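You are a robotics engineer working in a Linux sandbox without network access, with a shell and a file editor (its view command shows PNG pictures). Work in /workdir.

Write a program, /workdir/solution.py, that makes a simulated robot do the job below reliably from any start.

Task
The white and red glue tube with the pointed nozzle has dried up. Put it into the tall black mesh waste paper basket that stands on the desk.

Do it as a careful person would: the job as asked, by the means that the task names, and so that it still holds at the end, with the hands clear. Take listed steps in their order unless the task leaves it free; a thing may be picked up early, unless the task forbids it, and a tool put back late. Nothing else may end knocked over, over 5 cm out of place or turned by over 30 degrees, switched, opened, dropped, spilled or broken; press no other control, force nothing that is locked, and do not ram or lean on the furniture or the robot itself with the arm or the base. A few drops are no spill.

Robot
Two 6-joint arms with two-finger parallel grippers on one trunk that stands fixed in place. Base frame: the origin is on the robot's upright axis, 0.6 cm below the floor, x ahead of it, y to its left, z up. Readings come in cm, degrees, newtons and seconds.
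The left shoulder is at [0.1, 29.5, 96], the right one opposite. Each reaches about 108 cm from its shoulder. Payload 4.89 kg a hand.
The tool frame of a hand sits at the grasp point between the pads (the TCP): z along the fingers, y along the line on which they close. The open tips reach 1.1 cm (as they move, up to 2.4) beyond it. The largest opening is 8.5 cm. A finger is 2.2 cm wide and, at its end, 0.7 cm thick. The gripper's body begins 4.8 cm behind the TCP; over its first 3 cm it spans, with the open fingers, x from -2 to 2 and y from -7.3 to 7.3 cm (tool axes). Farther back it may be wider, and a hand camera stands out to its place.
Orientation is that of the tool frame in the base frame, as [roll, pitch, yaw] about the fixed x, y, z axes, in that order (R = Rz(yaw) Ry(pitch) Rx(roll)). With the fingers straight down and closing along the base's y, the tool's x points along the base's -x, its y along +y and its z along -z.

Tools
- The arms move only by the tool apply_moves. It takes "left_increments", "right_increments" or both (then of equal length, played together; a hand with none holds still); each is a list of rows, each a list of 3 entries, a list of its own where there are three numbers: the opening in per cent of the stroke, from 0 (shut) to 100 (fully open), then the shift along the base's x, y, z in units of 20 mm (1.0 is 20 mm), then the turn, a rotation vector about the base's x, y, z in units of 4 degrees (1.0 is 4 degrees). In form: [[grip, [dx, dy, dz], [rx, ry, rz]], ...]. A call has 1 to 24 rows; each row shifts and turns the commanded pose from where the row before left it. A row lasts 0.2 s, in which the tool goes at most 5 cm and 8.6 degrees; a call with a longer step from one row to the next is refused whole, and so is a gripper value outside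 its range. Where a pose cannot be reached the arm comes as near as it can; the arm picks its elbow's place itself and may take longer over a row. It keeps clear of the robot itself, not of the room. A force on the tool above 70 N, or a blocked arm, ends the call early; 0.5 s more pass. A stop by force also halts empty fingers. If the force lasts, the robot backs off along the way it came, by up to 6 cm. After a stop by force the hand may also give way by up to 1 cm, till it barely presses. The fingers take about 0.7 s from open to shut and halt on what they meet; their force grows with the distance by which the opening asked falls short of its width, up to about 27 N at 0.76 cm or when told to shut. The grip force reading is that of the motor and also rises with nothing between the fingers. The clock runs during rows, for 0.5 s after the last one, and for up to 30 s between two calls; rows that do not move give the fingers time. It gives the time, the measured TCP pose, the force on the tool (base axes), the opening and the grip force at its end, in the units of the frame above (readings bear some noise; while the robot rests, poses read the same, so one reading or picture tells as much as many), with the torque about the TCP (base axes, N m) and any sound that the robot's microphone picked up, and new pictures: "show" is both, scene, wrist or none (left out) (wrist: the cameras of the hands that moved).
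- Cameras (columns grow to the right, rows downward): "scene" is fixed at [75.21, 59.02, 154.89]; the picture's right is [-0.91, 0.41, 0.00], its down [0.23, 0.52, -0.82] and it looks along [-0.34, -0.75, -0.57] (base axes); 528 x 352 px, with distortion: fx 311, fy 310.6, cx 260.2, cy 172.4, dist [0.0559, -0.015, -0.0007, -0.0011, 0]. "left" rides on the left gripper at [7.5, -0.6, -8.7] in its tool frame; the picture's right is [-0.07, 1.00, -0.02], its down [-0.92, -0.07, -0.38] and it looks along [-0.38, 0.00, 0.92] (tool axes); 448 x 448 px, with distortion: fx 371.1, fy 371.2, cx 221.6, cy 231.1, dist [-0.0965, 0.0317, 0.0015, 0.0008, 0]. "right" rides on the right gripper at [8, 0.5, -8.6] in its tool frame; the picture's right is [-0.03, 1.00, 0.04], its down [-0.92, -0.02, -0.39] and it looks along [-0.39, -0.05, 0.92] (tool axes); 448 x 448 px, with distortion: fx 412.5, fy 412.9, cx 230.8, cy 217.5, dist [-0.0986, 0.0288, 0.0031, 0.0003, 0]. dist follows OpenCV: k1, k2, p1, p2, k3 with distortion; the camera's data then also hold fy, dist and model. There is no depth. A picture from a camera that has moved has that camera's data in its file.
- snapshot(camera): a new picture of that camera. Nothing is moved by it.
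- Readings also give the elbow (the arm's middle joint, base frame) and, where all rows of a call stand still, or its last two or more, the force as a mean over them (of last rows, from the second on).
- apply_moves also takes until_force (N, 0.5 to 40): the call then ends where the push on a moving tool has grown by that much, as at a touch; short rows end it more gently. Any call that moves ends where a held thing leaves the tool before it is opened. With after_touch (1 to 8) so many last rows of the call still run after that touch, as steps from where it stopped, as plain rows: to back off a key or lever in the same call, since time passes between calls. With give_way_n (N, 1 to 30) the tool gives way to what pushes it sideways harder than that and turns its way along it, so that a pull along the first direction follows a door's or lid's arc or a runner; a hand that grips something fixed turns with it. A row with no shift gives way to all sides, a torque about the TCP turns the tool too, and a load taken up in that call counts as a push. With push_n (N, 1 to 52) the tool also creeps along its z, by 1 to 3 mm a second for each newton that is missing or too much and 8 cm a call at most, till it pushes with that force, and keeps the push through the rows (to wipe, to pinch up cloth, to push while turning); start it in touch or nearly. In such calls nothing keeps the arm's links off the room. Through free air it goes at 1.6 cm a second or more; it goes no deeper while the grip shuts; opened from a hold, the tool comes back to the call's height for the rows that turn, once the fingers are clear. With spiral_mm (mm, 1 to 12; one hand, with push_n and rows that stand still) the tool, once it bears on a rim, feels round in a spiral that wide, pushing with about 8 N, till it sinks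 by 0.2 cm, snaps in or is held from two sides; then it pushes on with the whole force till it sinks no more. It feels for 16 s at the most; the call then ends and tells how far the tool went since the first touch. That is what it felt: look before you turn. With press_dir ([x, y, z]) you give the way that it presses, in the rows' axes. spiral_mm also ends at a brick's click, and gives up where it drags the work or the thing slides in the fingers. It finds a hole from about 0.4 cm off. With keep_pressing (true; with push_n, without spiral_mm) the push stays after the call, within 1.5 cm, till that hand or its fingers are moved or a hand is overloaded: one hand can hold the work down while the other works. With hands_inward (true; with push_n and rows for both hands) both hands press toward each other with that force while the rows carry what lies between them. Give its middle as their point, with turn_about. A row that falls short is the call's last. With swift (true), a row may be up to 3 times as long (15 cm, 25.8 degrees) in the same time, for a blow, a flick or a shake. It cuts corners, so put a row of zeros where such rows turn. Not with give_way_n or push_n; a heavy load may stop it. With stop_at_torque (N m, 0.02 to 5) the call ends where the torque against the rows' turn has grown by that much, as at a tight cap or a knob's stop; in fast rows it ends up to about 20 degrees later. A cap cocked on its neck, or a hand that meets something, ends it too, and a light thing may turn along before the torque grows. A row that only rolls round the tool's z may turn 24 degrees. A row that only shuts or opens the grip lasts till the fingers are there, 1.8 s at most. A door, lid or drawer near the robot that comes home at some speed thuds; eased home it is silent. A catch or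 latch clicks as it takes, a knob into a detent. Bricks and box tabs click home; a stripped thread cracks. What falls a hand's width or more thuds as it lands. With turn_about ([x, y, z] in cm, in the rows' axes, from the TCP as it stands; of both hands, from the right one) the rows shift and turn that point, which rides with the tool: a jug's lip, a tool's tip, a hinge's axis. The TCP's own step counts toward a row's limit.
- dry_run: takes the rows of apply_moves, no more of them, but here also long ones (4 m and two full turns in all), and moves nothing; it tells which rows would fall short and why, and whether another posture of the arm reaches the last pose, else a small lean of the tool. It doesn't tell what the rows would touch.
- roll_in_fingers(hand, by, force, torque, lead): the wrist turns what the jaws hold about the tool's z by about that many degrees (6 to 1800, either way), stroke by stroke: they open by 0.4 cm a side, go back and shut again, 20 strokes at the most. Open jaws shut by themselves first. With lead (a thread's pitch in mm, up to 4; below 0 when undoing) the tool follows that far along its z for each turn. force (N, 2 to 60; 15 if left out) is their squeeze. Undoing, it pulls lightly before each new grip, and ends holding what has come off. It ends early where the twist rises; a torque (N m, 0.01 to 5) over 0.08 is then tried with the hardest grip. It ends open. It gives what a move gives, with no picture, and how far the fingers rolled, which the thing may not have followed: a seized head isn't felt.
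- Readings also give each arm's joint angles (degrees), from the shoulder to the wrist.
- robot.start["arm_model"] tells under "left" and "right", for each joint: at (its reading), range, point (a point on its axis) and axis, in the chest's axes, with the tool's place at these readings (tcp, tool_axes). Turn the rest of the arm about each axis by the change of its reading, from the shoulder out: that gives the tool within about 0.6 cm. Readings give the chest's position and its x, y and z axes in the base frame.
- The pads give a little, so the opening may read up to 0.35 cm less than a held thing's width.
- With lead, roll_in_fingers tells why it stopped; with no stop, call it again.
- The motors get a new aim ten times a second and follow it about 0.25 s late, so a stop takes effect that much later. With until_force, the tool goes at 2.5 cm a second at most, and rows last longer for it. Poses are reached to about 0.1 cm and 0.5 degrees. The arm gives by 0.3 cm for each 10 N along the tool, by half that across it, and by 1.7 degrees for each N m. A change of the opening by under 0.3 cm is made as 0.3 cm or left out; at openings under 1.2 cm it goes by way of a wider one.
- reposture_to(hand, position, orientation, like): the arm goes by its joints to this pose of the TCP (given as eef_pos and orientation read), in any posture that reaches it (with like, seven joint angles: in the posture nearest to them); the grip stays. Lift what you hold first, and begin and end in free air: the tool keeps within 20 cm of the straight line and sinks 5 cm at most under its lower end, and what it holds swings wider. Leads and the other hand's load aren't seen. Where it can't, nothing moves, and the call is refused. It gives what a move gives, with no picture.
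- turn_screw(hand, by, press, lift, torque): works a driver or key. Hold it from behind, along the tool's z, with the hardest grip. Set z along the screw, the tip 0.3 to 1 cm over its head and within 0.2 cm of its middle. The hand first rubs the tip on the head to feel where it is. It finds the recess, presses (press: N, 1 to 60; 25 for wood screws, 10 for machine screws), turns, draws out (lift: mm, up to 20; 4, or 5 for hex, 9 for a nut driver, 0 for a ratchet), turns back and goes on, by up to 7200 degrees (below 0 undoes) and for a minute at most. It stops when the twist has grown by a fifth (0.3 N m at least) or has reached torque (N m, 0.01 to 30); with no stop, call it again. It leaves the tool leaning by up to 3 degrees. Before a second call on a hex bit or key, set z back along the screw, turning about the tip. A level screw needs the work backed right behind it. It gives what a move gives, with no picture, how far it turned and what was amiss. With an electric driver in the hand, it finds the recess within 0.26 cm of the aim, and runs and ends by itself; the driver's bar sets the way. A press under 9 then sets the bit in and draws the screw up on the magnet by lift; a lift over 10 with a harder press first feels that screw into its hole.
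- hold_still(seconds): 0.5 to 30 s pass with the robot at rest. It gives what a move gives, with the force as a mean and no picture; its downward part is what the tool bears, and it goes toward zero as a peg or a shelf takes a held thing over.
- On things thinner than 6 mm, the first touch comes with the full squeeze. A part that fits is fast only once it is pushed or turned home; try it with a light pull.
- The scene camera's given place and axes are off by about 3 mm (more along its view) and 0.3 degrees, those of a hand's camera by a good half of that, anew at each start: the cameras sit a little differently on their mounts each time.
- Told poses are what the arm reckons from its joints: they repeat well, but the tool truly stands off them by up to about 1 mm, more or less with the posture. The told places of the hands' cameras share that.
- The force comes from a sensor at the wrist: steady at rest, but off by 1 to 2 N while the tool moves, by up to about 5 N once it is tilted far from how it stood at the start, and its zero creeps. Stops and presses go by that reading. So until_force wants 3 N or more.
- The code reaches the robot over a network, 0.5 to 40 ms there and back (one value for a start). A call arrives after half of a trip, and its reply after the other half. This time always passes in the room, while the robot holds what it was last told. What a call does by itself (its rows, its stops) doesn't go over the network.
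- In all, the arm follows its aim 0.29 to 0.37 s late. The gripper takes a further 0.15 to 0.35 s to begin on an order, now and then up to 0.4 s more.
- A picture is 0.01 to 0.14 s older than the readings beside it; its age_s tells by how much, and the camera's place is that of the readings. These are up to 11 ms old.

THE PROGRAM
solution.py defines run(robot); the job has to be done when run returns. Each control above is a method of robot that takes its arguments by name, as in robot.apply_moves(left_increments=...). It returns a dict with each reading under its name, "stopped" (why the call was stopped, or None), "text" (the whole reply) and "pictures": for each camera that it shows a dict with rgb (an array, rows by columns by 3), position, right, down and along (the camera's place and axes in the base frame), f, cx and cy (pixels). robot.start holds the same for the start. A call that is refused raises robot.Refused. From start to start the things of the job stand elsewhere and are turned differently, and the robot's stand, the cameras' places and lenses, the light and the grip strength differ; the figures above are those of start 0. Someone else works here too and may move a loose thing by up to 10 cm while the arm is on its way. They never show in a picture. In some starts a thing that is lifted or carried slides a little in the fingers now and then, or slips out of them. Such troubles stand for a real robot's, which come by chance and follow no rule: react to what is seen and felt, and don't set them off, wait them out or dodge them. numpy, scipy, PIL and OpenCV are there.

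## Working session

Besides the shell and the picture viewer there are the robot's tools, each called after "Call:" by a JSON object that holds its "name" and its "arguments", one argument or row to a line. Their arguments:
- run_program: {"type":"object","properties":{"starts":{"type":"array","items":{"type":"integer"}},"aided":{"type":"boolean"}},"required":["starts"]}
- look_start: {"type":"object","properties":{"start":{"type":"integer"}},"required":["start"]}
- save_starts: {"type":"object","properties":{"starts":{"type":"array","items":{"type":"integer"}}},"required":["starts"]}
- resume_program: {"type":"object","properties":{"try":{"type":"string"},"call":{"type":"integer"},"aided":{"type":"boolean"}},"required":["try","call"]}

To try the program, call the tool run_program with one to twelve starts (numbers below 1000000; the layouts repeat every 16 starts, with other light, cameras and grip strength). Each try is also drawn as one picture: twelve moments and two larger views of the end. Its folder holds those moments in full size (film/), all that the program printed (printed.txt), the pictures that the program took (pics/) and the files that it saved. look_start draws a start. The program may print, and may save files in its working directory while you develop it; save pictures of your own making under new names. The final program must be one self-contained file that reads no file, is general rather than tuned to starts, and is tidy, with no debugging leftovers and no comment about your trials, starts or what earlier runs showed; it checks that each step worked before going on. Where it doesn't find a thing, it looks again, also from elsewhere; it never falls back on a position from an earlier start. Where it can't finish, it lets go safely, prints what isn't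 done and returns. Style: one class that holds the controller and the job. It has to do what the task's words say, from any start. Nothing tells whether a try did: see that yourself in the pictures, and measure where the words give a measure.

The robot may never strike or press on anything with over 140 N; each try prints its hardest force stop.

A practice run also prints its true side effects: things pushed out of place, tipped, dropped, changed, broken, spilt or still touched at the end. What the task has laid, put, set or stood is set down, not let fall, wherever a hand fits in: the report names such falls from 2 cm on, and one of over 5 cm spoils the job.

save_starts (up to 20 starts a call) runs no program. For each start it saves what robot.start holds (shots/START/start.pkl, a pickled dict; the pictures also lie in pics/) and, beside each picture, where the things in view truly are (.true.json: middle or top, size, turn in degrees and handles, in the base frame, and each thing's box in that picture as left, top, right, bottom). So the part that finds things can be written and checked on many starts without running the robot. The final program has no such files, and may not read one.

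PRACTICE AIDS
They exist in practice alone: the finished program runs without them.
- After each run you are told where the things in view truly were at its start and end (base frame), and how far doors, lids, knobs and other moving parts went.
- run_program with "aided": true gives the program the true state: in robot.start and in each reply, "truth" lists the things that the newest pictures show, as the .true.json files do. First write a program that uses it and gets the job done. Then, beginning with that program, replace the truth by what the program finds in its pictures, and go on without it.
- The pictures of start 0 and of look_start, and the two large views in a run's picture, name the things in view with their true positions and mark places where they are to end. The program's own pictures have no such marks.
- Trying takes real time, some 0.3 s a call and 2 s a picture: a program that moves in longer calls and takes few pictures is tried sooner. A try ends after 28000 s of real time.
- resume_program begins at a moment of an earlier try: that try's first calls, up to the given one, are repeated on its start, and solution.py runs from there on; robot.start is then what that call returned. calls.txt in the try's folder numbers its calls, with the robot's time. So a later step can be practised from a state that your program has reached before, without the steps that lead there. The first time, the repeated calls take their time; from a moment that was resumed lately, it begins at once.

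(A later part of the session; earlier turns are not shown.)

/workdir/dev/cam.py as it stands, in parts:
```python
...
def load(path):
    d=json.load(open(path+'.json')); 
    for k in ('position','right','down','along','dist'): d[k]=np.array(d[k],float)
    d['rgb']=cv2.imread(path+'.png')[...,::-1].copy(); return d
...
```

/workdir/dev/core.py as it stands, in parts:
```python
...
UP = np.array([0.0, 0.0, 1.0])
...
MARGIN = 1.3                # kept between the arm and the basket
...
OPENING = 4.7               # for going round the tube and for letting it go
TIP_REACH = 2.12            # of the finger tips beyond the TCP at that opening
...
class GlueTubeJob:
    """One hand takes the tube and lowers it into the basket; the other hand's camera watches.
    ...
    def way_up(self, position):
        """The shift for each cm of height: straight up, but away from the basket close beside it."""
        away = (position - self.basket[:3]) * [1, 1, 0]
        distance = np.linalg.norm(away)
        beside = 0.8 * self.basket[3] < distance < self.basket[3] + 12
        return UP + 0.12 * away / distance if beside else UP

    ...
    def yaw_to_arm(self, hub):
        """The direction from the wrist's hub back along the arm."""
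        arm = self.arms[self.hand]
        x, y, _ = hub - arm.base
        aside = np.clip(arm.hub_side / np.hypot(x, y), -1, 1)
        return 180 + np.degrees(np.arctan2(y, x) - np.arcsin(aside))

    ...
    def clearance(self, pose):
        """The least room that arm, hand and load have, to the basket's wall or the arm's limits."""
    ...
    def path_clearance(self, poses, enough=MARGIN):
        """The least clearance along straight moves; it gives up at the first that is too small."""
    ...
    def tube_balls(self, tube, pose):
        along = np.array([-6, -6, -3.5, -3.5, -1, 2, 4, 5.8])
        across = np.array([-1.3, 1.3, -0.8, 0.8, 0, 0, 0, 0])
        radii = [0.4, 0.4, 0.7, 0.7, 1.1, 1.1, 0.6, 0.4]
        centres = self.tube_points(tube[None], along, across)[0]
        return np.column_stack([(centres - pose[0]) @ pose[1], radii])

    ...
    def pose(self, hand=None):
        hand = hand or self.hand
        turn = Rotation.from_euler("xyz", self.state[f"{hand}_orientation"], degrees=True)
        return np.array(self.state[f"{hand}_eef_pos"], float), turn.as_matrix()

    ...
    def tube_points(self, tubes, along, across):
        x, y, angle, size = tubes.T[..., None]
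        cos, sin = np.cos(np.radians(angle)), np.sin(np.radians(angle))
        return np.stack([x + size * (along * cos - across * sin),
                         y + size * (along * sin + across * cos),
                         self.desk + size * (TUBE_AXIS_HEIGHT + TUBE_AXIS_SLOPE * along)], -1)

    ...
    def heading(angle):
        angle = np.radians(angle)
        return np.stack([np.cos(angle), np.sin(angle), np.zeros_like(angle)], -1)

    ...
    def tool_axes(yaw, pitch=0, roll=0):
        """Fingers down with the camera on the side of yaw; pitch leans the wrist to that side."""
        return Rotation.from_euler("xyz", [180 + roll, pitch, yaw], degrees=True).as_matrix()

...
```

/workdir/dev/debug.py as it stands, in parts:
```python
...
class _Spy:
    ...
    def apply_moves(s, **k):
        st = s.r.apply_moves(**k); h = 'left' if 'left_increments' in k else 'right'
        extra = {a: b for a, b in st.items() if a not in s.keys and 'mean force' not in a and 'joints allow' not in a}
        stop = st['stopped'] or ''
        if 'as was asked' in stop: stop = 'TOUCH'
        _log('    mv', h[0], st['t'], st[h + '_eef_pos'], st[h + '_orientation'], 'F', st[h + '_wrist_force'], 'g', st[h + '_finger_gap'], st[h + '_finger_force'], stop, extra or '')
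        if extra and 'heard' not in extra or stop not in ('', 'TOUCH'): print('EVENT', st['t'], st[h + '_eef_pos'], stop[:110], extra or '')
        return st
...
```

```bash
cd /workdir && ls runs/008_start100 runs/008_start100/pics; cat runs/008_start100/log.txt; cat runs/008_start101/log.txt
```

```text
runs/008_start100:
calls.txt
film
film.png
log.txt
pics
printed.txt
solution.py

runs/008_start100/pics:
000_left.json
000_left.png
000_right.json
000_right.png
000_scene.json
000_scene.png
002_right.json
002_right.png
003_left.json
003_left.png
007_right.json
007_right.png
008_left.json
008_left.png
011_right.json
011_right.png
012_left.json
012_left.png
017_left.json
017_left.png
022_right.json
022_right.png
024_right.json
024_right.png
031_left.json
031_left.png
locate_basket -> view ([ 56.31 -10.62 106.4   13.01] 75.46) 0.7s
    mv r 3.6 [43.21, -38.8, 133.41] [-180.0, 21.0, -115.0] F [-0.2, -0.3, -0.2] g 8.51 0.0  
      snap right [('g', [51.8, 24.2, 76.1], 124.0, 7), ('w', [56.5, -10.6], [75.3, 106.1], 13.15)]
       basket_match 0.93
       basket_match 0.82
measure_basket -> None ([ 56.49 -10.61 106.36  13.14] 75.59) 0.5s
      snap left [('g', [51.8, 24.2, 76.1], 124.0, 7), ('w', [56.5, -10.6], [75.3, 106.1], 13.15)]
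find_tube -> (0.98 [ 51.26  24.5  123.8    1.  ])  0.2s
locate_tube -> [ 51.26  24.5  123.8    1.  ]  0.3s
    mv l 6.2 [33.97, 18.73, 130.37] [179.9, 0.0, -180.0] F [-0.4, -0.6, 0.2] g 4.73 0.1  
plan_grasp -> ([50.59 25.5  77.71] R[180.  -0. 124.])  0.0s
    mv l 9.4 [50.6, 25.52, 91.72] [-180.0, -0.2, 124.0] F [0.4, 0.0, 0.0] g 4.73 0.0  
      snap right [('g', [51.8, 24.2, 76.1], 124.0, 7), ('w', [56.5, -10.6], [75.3, 106.1], 13.15)]
       basket_match 0.87
basket_moved -> False ([ 56.64 -10.56 106.36  13.14] 75.59) 0.0s
      snap left [('g', [51.8, 24.2, 76.1], 124.0, 7), ('w', [56.5, -10.6], [75.3, 106.1], 13.15)]
       tube_match 1.00
follow_tube -> [ 51.58  24.66 123.4    1.  ]  0.0s
plan_grasp -> ([50.92 25.66 77.71] R[180.   0. 123.])  0.0s
    mv l 11.6 [50.9, 25.7, 81.73] [-179.8, 0.3, 123.5] F [-0.2, -0.3, 0.5] g 4.73 0.1  
      snap right [('g', [51.8, 24.2, 76.1], 124.0, 7), ('w', [56.5, -10.6], [75.3, 106.1], 13.15)]
       basket_match 0.86
basket_moved -> False ([ 56.64 -10.56 106.36  13.14] 75.59) 0.0s
      snap left [('g', [51.8, 24.2, 76.1], 124.0, 7), ('w', [56.5, -10.6], [75.3, 106.1], 13.15)]
       tube_match 1.00
follow_tube -> [ 51.56  24.68 124.     0.99]  0.0s
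plan_grasp -> ([50.9  25.66 77.71] R[180.  -0. 124.])  0.0s
    mv l 12.9 [50.87, 25.66, 81.02] [179.8, 0.0, 123.5] F [-0.1, -0.2, 0.4] g 4.73 0.2  
    mv l 15.9 [50.87, 25.66, 77.44] [179.9, -0.1, 124.0] F [0.9, -0.7, 1.0] g 4.73 0.1 TOUCH {'stopped in row 12 (left hand)': "the force on the tool changed by as much as was asked; the commanded pose now lies on the row's line, as far along as the tool got"}
    mv l 17.1 [50.95, 25.63, 77.76] [179.8, 0.0, 124.0] F [0.6, 0.0, 0.2] g 4.73 0.0  
      snap left [('g', [51.8, 24.2, 76.1], 124.0, 7), ('w', [56.5, -10.6], [75.3, 106.1], 13.15)]
       tube_match 0.98
follow_tube -> [ 51.64  24.68 123.6    0.99]  0.0s
    mv l 19.6 [50.95, 25.63, 77.78] [179.8, 0.0, 124.0] F [0.1, -0.2, 0.0] g 2.16 21.5  
pick_up -> True  0.2s
    mv l 21.7 [50.89, 25.63, 82.56] [179.9, 0.0, 124.0] F [0.2, -0.5, -1.1] g 2.16 21.9  
    mv l 26.0 [58.6, 16.5, 117.42] [-179.9, 0.1, 167.7] F [0.4, 0.2, -0.5] g 2.16 21.8  
      snap right [('g', [60.1, 16.1, 115.7], 167.0, 6), ('w', [56.5, -10.6], [75.3, 106.1], 13.15)]
       basket_match 0.90
basket_moved -> False ([ 56.64 -10.51 106.36  13.14] 75.59) 0.0s
plan_entry -> ([ 57.45 -11.09 114.36] R[180.   0. 145.])  0.0s
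    mv l 29.5 [57.41, -11.07, 114.45] [-179.7, 0.0, 144.4] F [0.3, 0.5, -0.4] g 2.16 21.6  
      snap right [('g', [58.7, -12.0, 112.8], 143.0, 7), ('w', [56.5, -10.6], [75.3, 106.1], 13.15)]
       basket_match 0.79
basket_moved -> False ([ 56.59 -10.51 106.36  13.14] 75.59) 0.0s
carry_over_basket -> True ([ 56.59 -10.51 106.36  13.14] 75.59) 0.1s
plan_release -> ([55.77 -9.93 87.86] R[180. -20. 145.])  0.1s
    mv l 32.5 [56.02, -10.13, 93.22] [179.8, -15.7, 144.5] F [0.2, -0.3, 0.5] g 2.16 21.9  
    mv l 35.7 [55.79, -9.99, 87.81] [-179.9, -20.1, 144.4] F [-0.5, 0.2, 0.7] g 2.16 22.3  
    mv l 37.5 [55.79, -9.99, 87.81] [-179.9, -20.1, 144.4] F [-0.2, 0.0, 0.5] g 4.73 0.0  
    mv l 41.0 [57.4, -11.05, 114.48] [-179.5, -0.2, 144.3] F [0.5, -0.3, -0.4] g 4.73 0.0  
      snap left [('g', [56.5, -10.5, 76.5], 143.0, 7), ('w', [56.5, -10.6], [75.3, 106.1], 13.15)]
find_tube -> (0.89 [ 56.18 -10.13 142.7    1.01])  0.2s
locate_tube -> [ 56.18 -10.13 142.7    1.01]  0.2s
    mv l 43.7 [58.62, 16.53, 117.33] [179.9, 0.1, 167.4] F [-0.1, -0.7, -0.3] g 4.73 0.2  
locate_basket -> view ([ 52.16 -16.46 105.    12.94] 77.37) 0.6s
    mv r 3.5 [39.13, -44.53, 131.99] [-179.8, 20.9, -115.1] F [0.8, 1.1, -0.8] g 8.53 0.1  
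      snap right [('g', [39.6, 13.3, 77.6], 109.0, 7), ('w', [52.1, -16.5], [76.9, 104.9], 13.0)]
       basket_match 0.88
       basket_match 0.71
measure_basket -> None ([ 52.14 -16.39 104.93  12.96] 77.11) 0.5s
      snap left [('g', [39.6, 13.3, 77.6], 109.0, 7), ('w', [52.1, -16.5], [76.9, 104.9], 13.0)]
find_tube -> (0.95 [ 39.43  12.9  109.1    0.95])  0.2s
locate_tube -> [ 39.43  12.9  109.1    0.95]  0.2s
    mv l 6.2 [36.29, 13.6, 127.56] [-179.9, 0.0, 180.0] F [-0.3, 0.2, 0.9] g 4.72 0.0  
plan_grasp -> ([39.06 13.98 79.23] R[180.   0. 109.])  0.0s
    mv l 9.1 [39.02, 14.01, 93.25] [180.0, -0.2, 109.0] F [0.3, 0.0, 0.9] g 4.72 0.1  
      snap right [('g', [39.6, 13.3, 77.6], 109.0, 7), ('w', [52.1, -16.5], [76.9, 104.9], 13.0)]
       basket_match 0.86
basket_moved -> False ([ 52.09 -16.39 104.93  12.96] 77.11) 0.0s
      snap left [('g', [39.6, 13.3, 77.6], 109.0, 7), ('w', [52.1, -16.5], [76.9, 104.9], 13.0)]
       tube_match 1.00
follow_tube -> [ 39.43  13.38 109.1    0.95]  0.0s
plan_grasp -> ([39.06 14.46 79.23] R[180.   0. 109.])  0.0s
    mv l 11.3 [39.09, 14.38, 83.29] [179.9, 0.2, 109.1] F [-0.3, 0.4, 0.6] g 4.72 0.0  
      snap right [('g', [39.6, 13.3, 77.6], 109.0, 7), ('w', [52.1, -16.5], [76.9, 104.9], 13.0)]
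       basket_match 0.86
basket_moved -> False ([ 52.14 -16.39 104.93  12.96] 77.11) 0.0s
      snap left [('g', [39.6, 13.3, 77.6], 109.0, 7), ('w', [52.1, -16.5], [76.9, 104.9], 13.0)]
       tube_match 1.00
follow_tube -> [ 39.45  13.5  108.5    0.95]  0.0s
plan_grasp -> ([39.09 14.58 79.23] R[180.   0. 108.])  0.0s
    mv l 12.8 [39.15, 14.64, 82.51] [179.9, 0.2, 108.6] F [-0.1, 0.2, 1.3] g 4.72 0.1  
    mv l 15.7 [39.1, 14.63, 79.05] [-179.9, -0.3, 108.5] F [-0.5, 0.4, 1.7] g 4.72 0.0 TOUCH {'stopped in row 12 (left hand)': "the force on the tool changed by as much as was asked; the commanded pose now lies on the row's line, as far along as the tool got"}
    mv l 17.0 [39.11, 14.64, 79.34] [179.9, 0.2, 108.5] F [0.3, 0.0, 0.1] g 4.72 0.0  
      snap left [('g', [39.6, 13.3, 77.6], 109.0, 7), ('w', [52.1, -16.5], [76.9, 104.9], 13.0)]
       tube_match 1.00
follow_tube -> [ 39.49  13.62 108.7    0.95]  0.0s
    mv l 19.6 [39.11, 14.63, 79.36] [179.9, 0.2, 108.5] F [-0.3, -0.1, 0.7] g 2.04 27.3  
pick_up -> True  0.2s
    mv l 21.7 [39.04, 14.59, 84.08] [179.9, 0.2, 108.5] F [0.1, -0.6, 0.0] g 2.04 27.1  
    mv l 25.9 [54.25, 10.53, 115.85] [180.0, 0.1, 160.4] F [-0.3, -0.5, -0.3] g 2.04 26.7  
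      snap right [('g', [55.6, 10.2, 114.1], 161.0, 7), ('w', [52.1, -16.5], [76.9, 104.9], 13.0)]
       basket_match 0.89
basket_moved -> False ([ 52.14 -16.39 104.93  12.96] 77.11) 0.0s
plan_entry -> ([ 52.89 -17.05 112.93] R[180.   0. 139.])  0.0s
    mv l 29.4 [52.92, -17.06, 112.97] [-179.7, 0.1, 138.8] F [0.2, 0.2, 0.5] g 2.04 27.1  
      snap right [('g', [54.0, -17.9, 111.2], 140.0, 7), ('w', [52.1, -16.5], [76.9, 104.9], 13.0)]
       basket_match 0.78
basket_moved -> False ([ 52.14 -16.39 104.93  12.96] 77.11) 0.0s
carry_over_basket -> True ([ 52.14 -16.39 104.93  12.96] 77.11) 0.1s
plan_release -> ([ 50.63 -15.07  86.43] R[180. -20. 139.])  0.1s
    mv l 32.5 [51.1, -15.5, 91.79] [-179.9, -16.1, 138.5] F [-0.5, 0.6, 0.3] g 2.04 26.8  
    mv l 35.8 [50.7, -15.03, 86.41] [179.8, -20.1, 139.0] F [-1.0, 1.1, -0.9] g 2.04 26.7  
    mv l 37.5 [50.7, -15.03, 86.42] [179.8, -20.1, 139.0] F [-0.8, 1.3, -0.3] g 4.68 0.0  
    mv l 41.0 [52.84, -17.06, 112.95] [-179.6, 0.2, 138.9] F [0.0, 0.1, -0.1] g 4.68 0.0  
      snap left [('g', [51.2, -16.0, 78.0], 142.0, 7), ('w', [52.1, -16.5], [76.9, 104.9], 13.0)]
find_tube -> (0.90 [ 50.91 -16.31 141.8    0.96])  0.2s
locate_tube -> [ 50.91 -16.31 141.8    0.96]  0.2s
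    mv l 43.8 [54.12, 10.65, 115.9] [179.8, 0.0, 160.3] F [-0.2, -0.1, 0.6] g 4.68 0.2  
```

View /workdir/runs/008_start100/film.png

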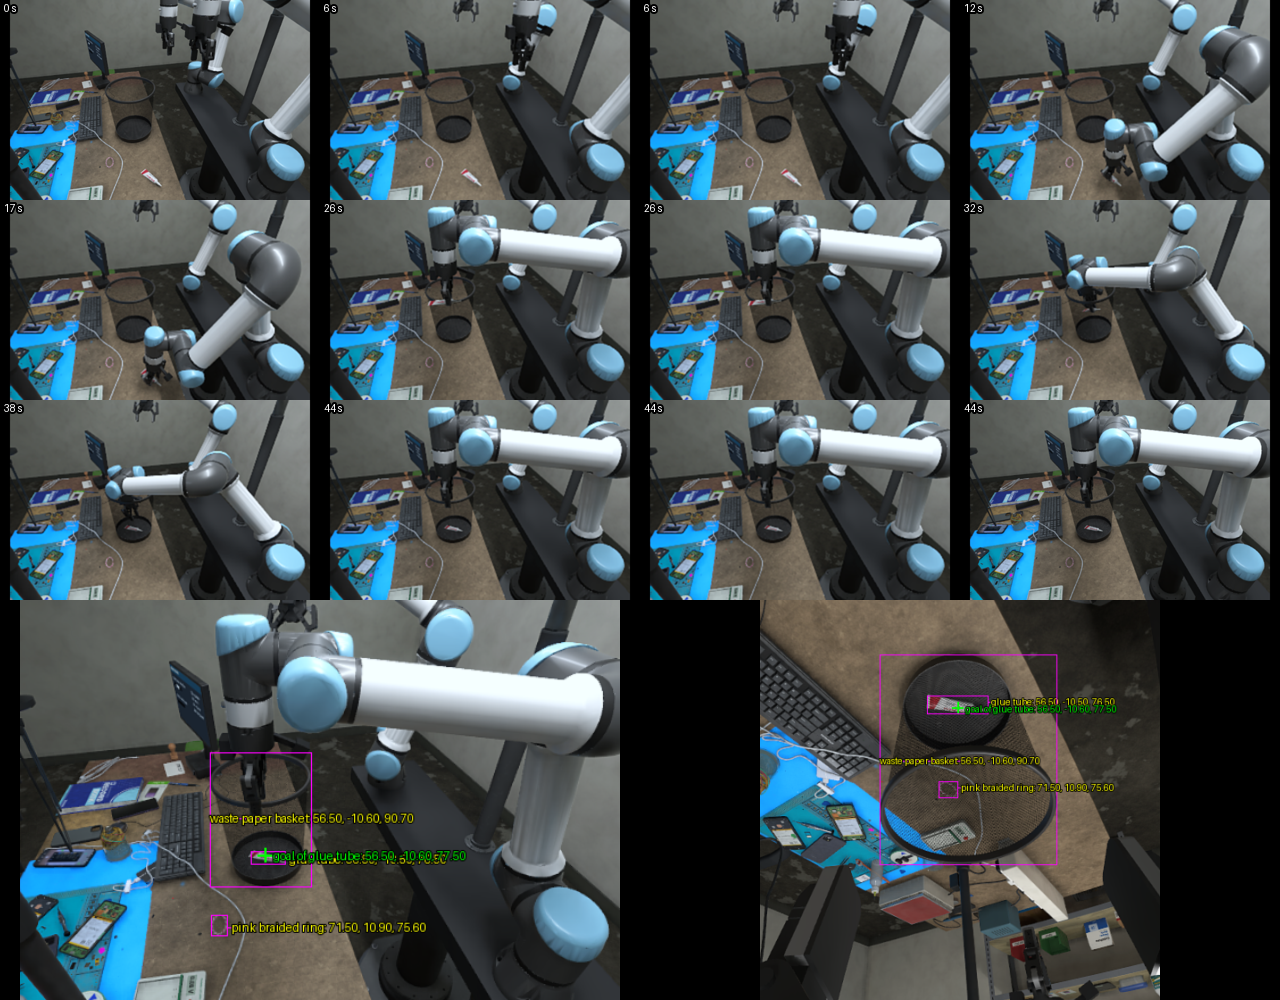

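```bash
cd /workdir && python - <<'E'
s=open('dev/debug.py').read()
s=s.replace("and 'joints allow' not in a}","and 'joints allow' not in a and 'as was asked' not in str(b)}")
s=s.replace("if extra and 'heard' not in extra or","if set(extra) - {'heard'} or")
open('dev/debug.py','w').write(s)
E
cat dev/core.py dev/debug.py > solution.py; cat runs/008_start100/calls.txt | cut -c1-200 | head -40
```

```text
1 3.6 s apply_moves
2 3.6 s snapshot
3 4.1 s snapshot
4 6.2 s apply_moves
5 9.4 s apply_moves
6 9.5 s snapshot
7 9.5 s snapshot
8 11.6 s apply_moves
9 11.6 s snapshot
10 11.7 s snapshot
11 12.9 s apply_moves
12 15.9 s apply_moves
13 17.1 s apply_moves
14 17.1 s snapshot
15 19.6 s apply_moves
16 21.7 s apply_moves
17 26.0 s apply_moves
18 26.0 s snapshot
19 29.5 s apply_moves
20 29.5 s snapshot
21 32.5 s apply_moves
22 35.7 s apply_moves
23 37.5 s apply_moves
24 41.0 s apply_moves
25 41.0 s snapshot
26 43.7 s apply_moves
```

Call:
{"name": "run_program", "arguments": {
  "starts": [102,103,104,105,106,107,108],
  "aided": true
}}

```text
start 102: the program ran to its end; ended at 44 s after 26 calls; force stops 0; side effects: none; picture: runs/009_start102/film.png
truly, at the start (base frame, cm): glue tube middle [54.0, 27.2, 75.7], turned 178.0 degrees; waste paper basket middle [51.9, -5.9, 89.0], turned -88.0 degrees
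truly, at the end (base frame, cm): glue tube middle [50.6, -4.7, 76.1], turned 46.0 degrees; waste paper basket middle [51.9, -5.9, 89.0], turned -88.0 degrees; pink braided ring middle [68.3, 10.1, 75.3]
truly, parts that move: red test button slides from 0 (shut) to 2 (open) mm: -0 at the start, -0 to -0 on the way, -0 at the end; board holder jaw slides from 0 (shut) to 26 (open) mm: -0 at the start, -0 to -0 on the way, -0 at the end; pad minus key slides from 0 (shut) to 2 (open) mm: -0 at the start, -0 to -0 on the way, -0 at the end; pad plus key slides from 0 (shut) to 2 (open) mm: -0 at the start, -0 to -0 on the way, -0 at the end; pad star key slides from 0 (shut) to 2 (open) mm: -0 at the start, -0 to -0 on the way, -0 at the end; Pause key slides from 0 (shut) to 2 (open) mm: -0 at the start, -0 to -0 on the way, -0 at the end; pad slash key slides from 0 (shut) to 2 (open) mm: -0 at the start, -0 to -0 on the way, -0 at the end; Num key slides from 0 (shut) to 2 (open) mm: -0 at the start, -0 to -0 on the way, -0 at the end
release ([50.09 -4.71 84.48] R[180. -20. 145.]) gap 3.9
Done: the glue tube lies in the waste paper basket.

start 103: the program ran to its end; ended at 45 s after 26 calls; force stops 0; side effects: none; picture: runs/009_start103/film.png
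truly, at the start (base frame, cm): glue tube middle [41.5, 22.9, 77.2], turned -128.0 degrees; waste paper basket middle [49.1, -5.5, 90.2], turned 164.0 degrees
truly, at the end (base frame, cm): glue tube middle [47.2, -2.6, 77.6], turned -116.0 degrees; waste paper basket middle [49.1, -5.5, 90.2], turned 164.0 degrees; pink braided ring middle [65.8, 15.9, 76.8]
truly, parts that move: red test button slides from 0 (shut) to 2 (open) mm: -0 at the start, -0 to -0 on the way, -0 at the end; pad minus key slides from 0 (shut) to 2 (open) mm: -0 at the start, -0 to -0 on the way, -0 at the end; pad star key slides from 0 (shut) to 2 (open) mm: -0 at the start, -0 to -0 on the way, -0 at the end; pad plus key slides from 0 (shut) to 2 (open) mm: -0 at the start, -0 to -0 on the way, -0 at the end; Pause key slides from 0 (shut) to 2 (open) mm: -0 at the start, -0 to -0 on the way, -0 at the end; Scr key slides from 0 (shut) to 2 (open) mm: -0 at the start, -0 to -0 on the way, -0 at the end; pad slash key slides from 0 (shut) to 2 (open) mm: -0 at the start, -0 to -0 on the way, -0 at the end; Num key slides from 0 (shut) to 2 (open) mm: -0 at the start, -0 to -0 on the way, -0 at the end
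release ([48.94 -5.48 86.25] R[-180.  -15.  144.]) gap 5.7
Done: the glue tube lies in the waste paper basket.

start 104: the program ran to its end; ended at 43 s after 26 calls; force stops 0; side effects: none; picture: runs/009_start104/film.png
truly, at the start (base frame, cm): glue tube middle [52.9, 16.0, 77.4], turned -123.0 degrees; waste paper basket middle [54.4, -11.0, 91.8], turned 8.0 degrees
truly, at the end (base frame, cm): glue tube middle [52.1, -10.5, 77.8], turned -135.0 degrees; waste paper basket middle [54.4, -11.0, 91.8], turned 8.0 degrees; pink braided ring middle [63.8, 14.8, 77.0]; lamp boom middle [98.8, 4.0, 125.5], turned to 0.0 degrees (shut 0.0, open 100.0)
truly, parts that move: red test button slides from 0 (shut) to 2 (open) mm: -0 at the start, -0 to -0 on the way, -0 at the end; pad minus key slides from 0 (shut) to 2 (open) mm: -0 at the start, -0 to -0 on the way, -0 at the end; pad star key slides from 0 (shut) to 2 (open) mm: -0 at the start, -0 to -0 on the way, -0 at the end; pad plus key slides from 0 (shut) to 2 (open) mm: -0 at the start, -0 to -0 on the way, -0 at the end; pad 9 key slides from 0 (shut) to 2 (open) mm: -0 at the start, -0 to -0 on the way, -0 at the end; pad slash key slides from 0 (shut) to 2 (open) mm: -0 at the start, -0 to -0 on the way, -0 at the end; pad 6 key slides from 0 (shut) to 2 (open) mm: -0 at the start, -0 to -0 on the way, -0 at the end; pad 8 key slides from 0 (shut) to 2 (open) mm: -0 at the start, -0 to -0 on the way, -0 at the end
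release ([ 54.42 -10.95  88.29] R[180. -15. 143.]) gap 8.7
Done: the glue tube lies in the waste paper basket.

start 105: the program ran to its end; ended at 44 s after 26 calls; force stops 0; side effects: none; picture: runs/009_start105/film.png
truly, at the start (base frame, cm): glue tube middle [61.0, 10.7, 77.1], turned 5.0 degrees; waste paper basket middle [54.1, -23.1, 91.1], turned 68.0 degrees
truly, at the end (base frame, cm): glue tube middle [50.9, -25.6, 77.5], turned -128.0 degrees; waste paper basket middle [54.1, -23.1, 91.1], turned 68.0 degrees; pink braided ring middle [72.1, 6.2, 76.6]
truly, parts that move: red test button slides from 0 (shut) to 2 (open) mm: -0 at the start, -0 to -0 on the way, -0 at the end; pad minus key slides from 0 (shut) to 2 (open) mm: -0 at the start, -0 to -0 on the way, -0 at the end; pad star key slides from 0 (shut) to 2 (open) mm: -0 at the start, -0 to -0 on the way, -0 at the end; pad plus key slides from 0 (shut) to 2 (open) mm: -0 at the start, -0 to -0 on the way, -0 at the end; pad 9 key slides from 0 (shut) to 2 (open) mm: -0 at the start, -0 to -0 on the way, -0 at the end; pad slash key slides from 0 (shut) to 2 (open) mm: -0 at the start, -0 to -0 on the way, -0 at the end; pad 6 key slides from 0 (shut) to 2 (open) mm: -0 at the start, -0 to -0 on the way, -0 at the end; pad Enter key slides from 0 (shut) to 2 (open) mm: -0 at the start, -0 to -0 on the way, -0 at the end
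release ([ 53.22 -22.42  87.44] R[180. -20. 136.]) gap 5.2
Done: the glue tube lies in the waste paper basket.

start 106: the program ran to its end; ended at 42 s after 26 calls; force stops 0; side effects: none; picture: runs/009_start106/film.png
truly, at the start (base frame, cm): glue tube middle [42.6, 11.7, 76.6], turned 2.0 degrees; waste paper basket middle [54.2, -14.7, 90.1], turned -99.0 degrees
truly, at the end (base frame, cm): glue tube middle [54.2, -16.0, 77.0], turned 45.0 degrees; waste paper basket middle [54.2, -14.7, 90.1], turned -99.0 degrees; pink braided ring middle [72.4, 12.1, 76.1]
truly, parts that move: red test button slides from 0 (shut) to 2 (open) mm: -0 at the start, -0 to -0 on the way, -0 at the end; pad minus key slides from 0 (shut) to 2 (open) mm: -0 at the start, -0 to -0 on the way, -0 at the end; Pause key slides from 0 (shut) to 2 (open) mm: -0 at the start, -0 to -0 on the way, -0 at the end; Scr key slides from 0 (shut) to 2 (open) mm: -0 at the start, -0 to -0 on the way, -0 at the end; Prt key slides from 0 (shut) to 2 (open) mm: -0 at the start, -0 to -0 on the way, -0 at the end; F12 key slides from 0 (shut) to 2 (open) mm: -0 at the start, -0 to -0 on the way, -0 at the end; pad slash key slides from 0 (shut) to 2 (open) mm: -0 at the start, -0 to -0 on the way, -0 at the end; Num key slides from 0 (shut) to 2 (open) mm: -0 at the start, -0 to -0 on the way, -0 at the end
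release ([ 53.36 -14.13  85.88] R[180. -20. 141.]) gap 4.3
Done: the glue tube lies in the waste paper basket.

start 107: the program ran to its end; ended at 49 s after 30 calls; force stops 0; side effects: none; picture: runs/009_start107/film.png
truly, at the start (base frame, cm): glue tube middle [48.9, 8.0, 77.7], turned -95.0 degrees; waste paper basket middle [52.4, -16.0, 91.8], turned -91.0 degrees
truly, at the end (base frame, cm): glue tube middle [49.7, -15.2, 78.1], turned -137.0 degrees; waste paper basket middle [52.4, -16.0, 91.8], turned -91.0 degrees; pink braided ring middle [70.5, 1.3, 77.2]
truly, parts that move: red test button slides from 0 (shut) to 2 (open) mm: -0 at the start, -0 to -0 on the way, -0 at the end; pad minus key slides from 0 (shut) to 2 (open) mm: -0 at the start, -0 to -0 on the way, -0 at the end; pad star key slides from 0 (shut) to 2 (open) mm: -0 at the start, -0 to -0 on the way, -0 at the end; pad plus key slides from 0 (shut) to 2 (open) mm: -0 at the start, -0 to -0 on the way, -0 at the end; pad 9 key slides from 0 (shut) to 2 (open) mm: -0 at the start, -0 to -0 on the way, -0 at the end; pad slash key slides from 0 (shut) to 2 (open) mm: -0 at the start, -0 to -0 on the way, -0 at the end; pad 6 key slides from 0 (shut) to 2 (open) mm: -0 at the start, -0 to -0 on the way, -0 at the end; pad 8 key slides from 0 (shut) to 2 (open) mm: -0 at the start, -0 to -0 on the way, -0 at the end
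release ([ 52.45 -16.17  88.19] R[180. -15. 139.]) gap 8.1
Done: the glue tube lies in the waste paper basket.

start 108: the program ran to its end; ended at 45 s after 26 calls; force stops 0; side effects: none; picture: runs/009_start108/film.png
truly, at the start (base frame, cm): glue tube middle [53.2, 10.7, 76.5], turned -35.0 degrees; waste paper basket middle [52.1, -22.3, 91.0], turned -177.0 degrees
truly, at the end (base frame, cm): glue tube middle [52.0, -19.6, 76.9], turned 42.0 degrees; waste paper basket middle [52.1, -22.3, 91.0], turned -177.0 degrees; pink braided ring middle [66.1, 1.9, 76.1]
truly, parts that move: red test button slides from 0 (shut) to 2 (open) mm: -0 at the start, -0 to -0 on the way, -0 at the end; pad minus key slides from 0 (shut) to 2 (open) mm: -0 at the start, -0 to -0 on the way, -0 at the end; pad star key slides from 0 (shut) to 2 (open) mm: -0 at the start, -0 to -0 on the way, -0 at the end; pad plus key slides from 0 (shut) to 2 (open) mm: -0 at the start, -0 to -0 on the way, -0 at the end; pad 9 key slides from 0 (shut) to 2 (open) mm: -0 at the start, -0 to -0 on the way, -0 at the end; pad slash key slides from 0 (shut) to 2 (open) mm: -0 at the start, -0 to -0 on the way, -0 at the end; pad 6 key slides from 0 (shut) to 2 (open) mm: -0 at the start, -0 to -0 on the way, -0 at the end; pad Enter key slides from 0 (shut) to 2 (open) mm: -0 at the start, -0 to -0 on the way, -0 at the end
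release ([ 51.87 -22.09  88.  ] R[180. -15. 135.]) gap 8.3
Done: the glue tube lies in the waste paper basket.
```

```bash
cd /workdir && cut -c1-170 runs/009_start107/log.txt | sed -n '1,200p'; grep -h -A1 "find_tube" runs/009_*/log.txt | grep find_tube; cat dev/tp.py
```

```text
locate_basket -> view ([ 52.39 -16.61 107.75  12.19] 76.79) 0.8s
    mv r 3.7 [39.25, -44.7, 134.79] [179.9, 21.2, -115.0] F [0.3, 0.5, 0.1] g 8.53 0.1  
      snap right [('g', [48.9, 8.0, 77.7], -5.0, 7), ('w', [52.4, -16.0], [76.9, 106.7], 12.1)]
       basket_match 0.86
       basket_match 0.40
      snap scene [('g', [48.9, 8.0, 77.7], -5.0, 7), ('w', [52.4, -16.0], [76.9, 106.7], 12.1)]
    mv r 6.8 [46.95, -27.79, 134.35] [-179.8, 1.7, -114.9] F [0.3, 0.6, -0.9] g 8.53 0.0  
      snap right [('g', [48.9, 8.0, 77.7], -5.0, 7), ('w', [52.4, -16.0], [76.9, 106.7], 12.1)]
       basket_match 0.82
       basket_match 0.86
    mv r 9.6 [39.37, -44.35, 133.73] [-179.8, 21.2, -114.9] F [0.9, -0.3, -0.4] g 8.53 0.1  
measure_basket -> None ([ 52.45 -16.17 106.69  12.14] 76.85) 1.7s
      snap left [('g', [48.9, 8.0, 77.7], -5.0, 7), ('w', [52.4, -16.0], [76.9, 106.7], 12.1)]
find_tube -> (0.97 [ 49.05   8.19 354.7    1.06])  0.3s
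locate_tube -> [ 49.05   8.19 354.7    1.06]  0.3s
    mv l 11.7 [37.0, 11.83, 132.61] [-180.0, 0.0, -180.0] F [0.1, -0.7, -0.2] g 4.73 0.0  
plan_grasp -> ([50.32  8.07 78.97] R[180.   0. 175.])  0.0s
    mv l 14.9 [50.28, 8.11, 93.02] [179.8, -0.1, 174.5] F [0.5, -0.4, 0.2] g 4.73 0.0  
      snap right [('g', [48.9, 8.0, 77.7], -5.0, 7), ('w', [52.4, -16.0], [76.9, 106.7], 12.1)]
       basket_match 0.78
basket_moved -> False ([ 52.45 -16.17 106.69  12.14] 76.85) 0.0s
      snap left [('g', [48.9, 8.0, 77.7], -5.0, 7), ('w', [52.4, -16.0], [76.9, 106.7], 12.1)]
       tube_match 1.00
follow_tube -> [ 49.05   8.09 355.1    1.06]  0.0s
plan_grasp -> ([50.33  7.98 78.97] R[180.   0. 175.])  0.0s
    mv l 17.1 [50.34, 8.01, 83.0] [-180.0, 0.0, 175.5] F [0.3, -0.4, 0.7] g 4.73 0.0  
      snap right [('g', [48.9, 8.0, 77.7], -5.0, 7), ('w', [52.4, -16.0], [76.9, 106.7], 12.1)]
       basket_match 0.73
basket_moved -> False ([ 52.5  -16.27 106.69  12.14] 76.85) 0.0s
      snap left [('g', [48.9, 8.0, 77.7], -5.0, 7), ('w', [52.4, -16.0], [76.9, 106.7], 12.1)]
       tube_match 1.00
follow_tube -> [ 49.13   8.05 355.1    1.07]  0.0s
plan_grasp -> ([50.41  7.94 78.97] R[180.   0. 175.])  0.0s
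    mv l 18.5 [50.46, 7.86, 82.28] [-180.0, 0.0, 175.0] F [0.1, -0.3, 0.4] g 4.73 0.1  
    mv l 21.2 [50.45, 7.96, 79.03] [-180.0, 0.0, 175.0] F [0.1, -0.2, 1.4] g 4.73 0.1 TOUCH 
    mv l 22.4 [50.44, 7.97, 79.35] [-180.0, 0.0, 175.0] F [0.2, -0.1, 0.1] g 4.73 0.0  
      snap left [('g', [48.9, 8.0, 77.7], -5.0, 7), ('w', [52.4, -16.0], [76.9, 106.7], 12.1)]
       tube_match 0.94
follow_tube -> [ 49.13   8.03 355.1    1.07]  0.0s
    mv l 24.9 [50.44, 7.97, 79.37] [-180.0, 0.0, 175.0] F [0.6, -0.4, -0.2] g 2.28 20.9  
pick_up -> True  0.2s
    mv l 26.9 [50.43, 7.92, 83.83] [-180.0, 0.0, 175.0] F [0.3, -0.5, -0.5] g 2.28 20.4  
    mv l 31.0 [54.48, 10.77, 117.75] [-179.9, 0.1, 160.8] F [0.4, -0.6, -0.9] g 2.28 20.4  
      snap right [('g', [53.0, 11.2, 116.1], -19.0, 7), ('w', [52.4, -16.0], [76.9, 106.7], 12.1)]
       basket_match 0.89
basket_moved -> False ([ 52.45 -16.17 106.69  12.14] 76.85) 0.0s
plan_entry -> ([ 53.2  -16.83 114.69] R[180.   0. 139.])  0.0s
    mv l 34.5 [53.12, -16.8, 114.62] [179.9, 0.0, 138.8] F [0.1, -0.3, -0.5] g 2.28 20.3  
      snap right [('g', [51.9, -15.8, 113.0], -41.0, 7), ('w', [52.4, -16.0], [76.9, 106.7], 12.1)]
       basket_match 0.77
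basket_moved -> False ([ 52.45 -16.17 106.69  12.14] 76.85) 0.0s
carry_over_basket -> True ([ 52.45 -16.17 106.69  12.14] 76.85) 0.1s
plan_release -> ([ 52.45 -16.17  88.19] R[180. -15. 139.])  0.2s
    mv l 37.6 [52.6, -16.25, 93.53] [-179.9, -12.0, 138.8] F [1.3, -0.2, -0.7] g 2.28 20.0  
    mv l 40.8 [52.49, -16.11, 88.14] [179.9, -15.0, 139.3] F [1.0, 0.0, -0.2] g 2.28 19.9  
    mv l 42.6 [52.49, -16.11, 88.13] [179.9, -15.0, 139.3] F [1.2, -0.1, 0.0] g 4.73 0.0  {'heard': 'thud'}
    mv l 46.0 [53.04, -16.93, 114.64] [-179.8, -0.2, 138.8] F [0.3, -0.7, -0.3] g 4.73 0.1  
      snap left [('g', [49.7, -15.2, 78.1], -47.0, 7), ('w', [52.4, -16.0], [76.9, 106.7], 12.1)]
find_tube -> (0.90 [ 49.85 -15.15 313.6    1.07])  0.2s
locate_tube -> [ 49.85 -15.15 313.6    1.07]  0.3s
    mv l 48.8 [54.5, 10.88, 117.75] [179.7, 0.2, 160.5] F [-0.2, -1.0, -0.4] g 4.73 0.0  
find_tube -> (0.96 [ 53.48  27.02 269.2    0.94])  0.2s
find_tube -> (0.90 [ 50.37  -4.41 136.2    0.95])  0.2s
find_tube -> (0.96 [ 41.51  22.85 322.4    1.  ])  0.3s
find_tube -> (0.88 [ 47.38  -2.66 334.1    0.98])  0.2s
find_tube -> (0.93 [ 53.18  15.9  327.8    0.97])  0.2s
find_tube -> (0.91 [ 52.34 -10.66 315.4    0.98])  0.2s
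find_tube -> (0.98 [60.34 10.88 95.8   1.03])  0.3s
find_tube -> (0.91 [ 50.42 -25.33 142.3    1.03])  0.2s
find_tube -> (0.89 [42.16 11.92 92.    1.07])  0.3s
find_tube -> (0.95 [ 53.79 -15.61 135.2    1.07])  0.2s
find_tube -> (0.97 [ 49.05   8.19 354.7    1.06])  0.3s
find_tube -> (0.90 [ 49.85 -15.15 313.6    1.07])  0.2s
find_tube -> (0.98 [52.77 10.52 55.5   0.99])  0.2s
find_tube -> (0.82 [ 52.2  -20.52 311.8    0.86])  0.2s
import sys,pickle,json,time,numpy as np
from core import *
np.set_printoptions(precision=1,suppress=True,linewidth=200)
E=lambda R:Rotation.from_matrix(R).as_euler('xyz',degrees=True).round()
for s in range(16):
    d=pickle.load(open(f'shots/{s}/start.pkl','rb'))
    T={t['name']:t for c in ('scene','left','right') for t in json.load(open(f'shots/{s}/pics/000_{c}.true.json'))['things']}
    g,b=T['glue tube'],T['waste paper basket']
    v=GlueTubeJob(SimpleNamespace(start=d)); v.basket=np.array(b['centre'][:2]+[b['foot_top_z'][1],b['size'][0]/2]); v.desk=b['foot_top_z'][0]
    if s==0:
        print({k:(x if k!='balls' else x[-1]) for k,x in vars(v.arms['left']).items()})
        for h in ('right','left'):
            v.hand=h; B,sl=v.arm_balls(v.pose()); print(B[[0,4,10,-1]],sl,np.array(d['arm_model'][h]['point'])[3:6]+[0,0,96])
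    t0=np.array(g['centre'][:2]+[g['yaw']+90,g['size'][1]/12.5]); t=time.time()
    p=v.plan_grasp(t0); v.load=v.tube_balls(t0,(p[0]+.35*UP,p[1])); e=v.plan_entry(); r=v.plan_release(e)
    print(s,p[0],E(p[1]),'entry',E(e[1]),'rel',r[0]-v.basket[:3],E(r[1]),'gap %.1f'%(r[0][2]+np.min(v.load[:,:3]@r[1][2]-v.load[:,3])-v.desk-.5),'%.1fs'%(time.time()-t))
```

```bash
cd /workdir && cat > dev/tp2.py <<'E'
import sys,pickle,json,time,numpy as np
import core
from core import *
from multiprocessing import Pool
np.set_printoptions(precision=1,suppress=True,linewidth=200)
E=lambda R:Rotation.from_matrix(R).as_euler('xyz',degrees=True).round()
def release(v,twist):
    yaw=v.yaw_to_arm(v.basket[:3]); Z=Rotation.from_euler('z',twist,degrees=True).as_matrix()
    options=[]
    for pitch in range(-40,46,5):
        axes=v.tool_axes(yaw,pitch)@Z
        hang=np.min(v.load[:,:3]@axes[2]-v.load[:,3])
        for offset,depth in itertools.product(range(-6,8),np.arange(10,22,.5)):
            options.append((hang-depth+.05*abs(offset),(v.basket[:3]+offset*v.heading(yaw)-depth*UP,axes),pitch,offset,depth))
    for c,pose,*r in sorted(options,key=lambda o:o[0]):
        if v.clearance(pose)>=MARGIN: return '%4.1f(%3d %2d %4.1f)'%(pose[0][2]+np.min(v.load[:,:3]@pose[1][2]-v.load[:,3])-v.desk-.5,*r)
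def one(s):
    d=pickle.load(open(f'shots/{s}/start.pkl','rb'))
    T={t['name']:t for c in ('scene','left','right') for t in json.load(open(f'shots/{s}/pics/000_{c}.true.json'))['things']}
    g,b=T['glue tube'],T['waste paper basket']
    v=GlueTubeJob(SimpleNamespace(start=d)); v.basket=np.array(b['centre'][:2]+[b['foot_top_z'][1],b['size'][0]/2]); v.desk=b['foot_top_z'][0]
    out=''
    if s==0: out+=str(d['arm_model']['left']['range'])+str({k:(x if k!='balls' else x[-1]) for k,x in vars(v.arms['left']).items()})+'\n'
    tube=np.array(g['centre'][:2]+[g['yaw']+90,g['size'][1]/12.5])
    out+=f'{s} tube {tube} basket {v.basket} h {v.basket[2]-v.desk:.1f}\n'
    spot=v.tube_points(tube[None],1.8,0)[0,0]
    for flip,pitch,twist in ((0,0,0),(0,20,0),(0,30,0),(180,0,0),(180,-30,0),(180,-45,0),(180,0,150),(180,-30,150),(180,-45,150),(180,-45,90)):
        axes=v.tool_axes(tube[2]+flip,pitch)
        tips=(OPENING/2+.7)*abs(axes[2,1])+1.1*abs(axes[2,0]); height=v.desk+tips-TIP_REACH*axes[2,2]
        p=spot+axes[:,2]*(height-spot[2])/axes[2,2]; v.load=None
        c=v.path_clearance([(p,axes),(p+35*v.way_up(p),axes)],-99)
        v.load=v.tube_balls(tube,(p+.35*UP,axes))
        out+=f'   {flip} {pitch} {twist}: cl {c:.1f} {release(v,twist)}\n'
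    return out
with Pool(8) as P:
    for o in P.map(one,[0,4,8,11]): print(o,end='')
E
PYTHONPATH=dev python dev/tp2.py; nproc
```

```text
2Traceback (most recent call last):
  File "/workdir/dev/tp2.py", line 2, in <module>
    import core
  File "/workdir/dev/core.py", line 5, in <module>
    import cv2
ModuleNotFoundError: No module named 'cv2'
```

```bash
cd /workdir && sed -i 's/Pool(8)/Pool(2)/' dev/tp2.py && python dev/tp2.py
```

```text
[[-170.0, 170.0], [-95.0, 112.0], [0.0, 0.0], [2.0, 164.0], [-66.0, 273.0], [-170.0, 170.0], [-175.0, 175.0]]{'base': array([ 6., 42., 96.]), 'upper': np.float64(42.495822823711244), 'lower': np.float64(39.19869768244858), 'hub_back': np.float64(24.21019774193736), 'hub_link': np.float64(9.990688784789418), 'hub_side': np.float64(-13.399209649279122), 'forearm_side': np.float64(12.70459), 'twist_limit': 175.0, 'balls': array([ 8.1, -0.6, -9.8,  2.4])}
0 tube [ 52.8  14.1 -53.    1. ] basket [ 49.9 -14.2 107.4  12.9] h 30.8
   0 0 0: cl 3.8  5.8(-25  4 18.5)
   0 20 0: cl 3.0  3.5(-25  4 18.5)
   0 30 0: cl 1.6  2.6(-25  4 18.5)
   180 0 0: cl 8.5  9.2(-15  0 18.5)
   180 -30 0: cl 1.6  5.6(  0 -1 17.5)
   180 -45 0: cl -0.8  3.9( -5  0 18.0)
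   180 0 150: cl 8.5  6.0(-25  5 18.5)
   180 -30 150: cl 1.6  2.5(-20  5 19.0)
   180 -45 150: cl -0.8  1.3(-20  5 19.0)
   180 -45 90: cl -0.8  6.4( -5  0 15.0)
4 tube [ 51.8  24.2 124.    1. ] basket [ 56.5 -10.6 106.1  13.2] h 30.8
   0 0 0: cl 15.3  5.9(-25  4 18.5)
   0 20 0: cl 14.3  3.6(-25  4 18.5)
   0 30 0: cl 13.7  2.8(-25  4 18.5)
   180 0 0: cl 5.9  9.2(-15  0 18.5)
   180 -30 0: cl 7.5  6.2(  0 -1 17.0)
   180 -45 0: cl 8.4  4.5(-10  0 18.0)
   180 0 150: cl 5.9  6.0(-25  5 18.5)
   180 -30 150: cl 7.5  2.6(-20  6 19.0)
   180 -45 150: cl 8.4  1.5(-20  6 19.0)
   180 -45 90: cl 8.4 None
8 tube [ 53.   15.9 -33.    1. ] basket [ 54.4 -11.  107.   12.8] h 30.3
   0 0 0: cl 1.6  6.0(-20  2 18.5)
   0 20 0: cl 1.2  3.7(-20  2 18.5)
   0 30 0: cl 0.9  2.7(-20  2 18.5)
   180 0 0: cl 7.2  8.7(-15  0 18.5)
   180 -30 0: cl 3.2  5.9(  0 -1 17.0)
   180 -45 0: cl 2.2  4.2(-10  0 18.0)
   180 0 150: cl 7.2  5.6(-20  5 19.0)
   180 -30 150: cl 3.2  2.3(-20  5 19.0)
   180 -45 150: cl 2.2  1.2(-20  5 19.0)
   180 -45 90: cl 2.2 None
11 tube [50.4  6.7 -6.   1. ] basket [ 52.4 -16.  106.7  12.1] h 29.8
   0 0 0: cl 1.1  5.3(-20  2 18.5)
   0 20 0: cl 0.8  2.7(-20  2 18.5)
   0 30 0: cl 0.6  1.8(-20  2 18.5)
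   180 0 0: cl 5.2  8.6( -5 -1 18.0)
   180 -30 0: cl 5.1  4.5(  0 -2 17.5)
   180 -45 0: cl 4.6  2.8(-10  0 18.5)
   180 0 150: cl 5.2  6.6(-10  4 18.5)
   180 -30 150: cl 5.1  1.8(-20  5 18.5)
   180 -45 150: cl 4.6  0.7(-20  5 18.5)
   180 -45 90: cl 4.6 None
```

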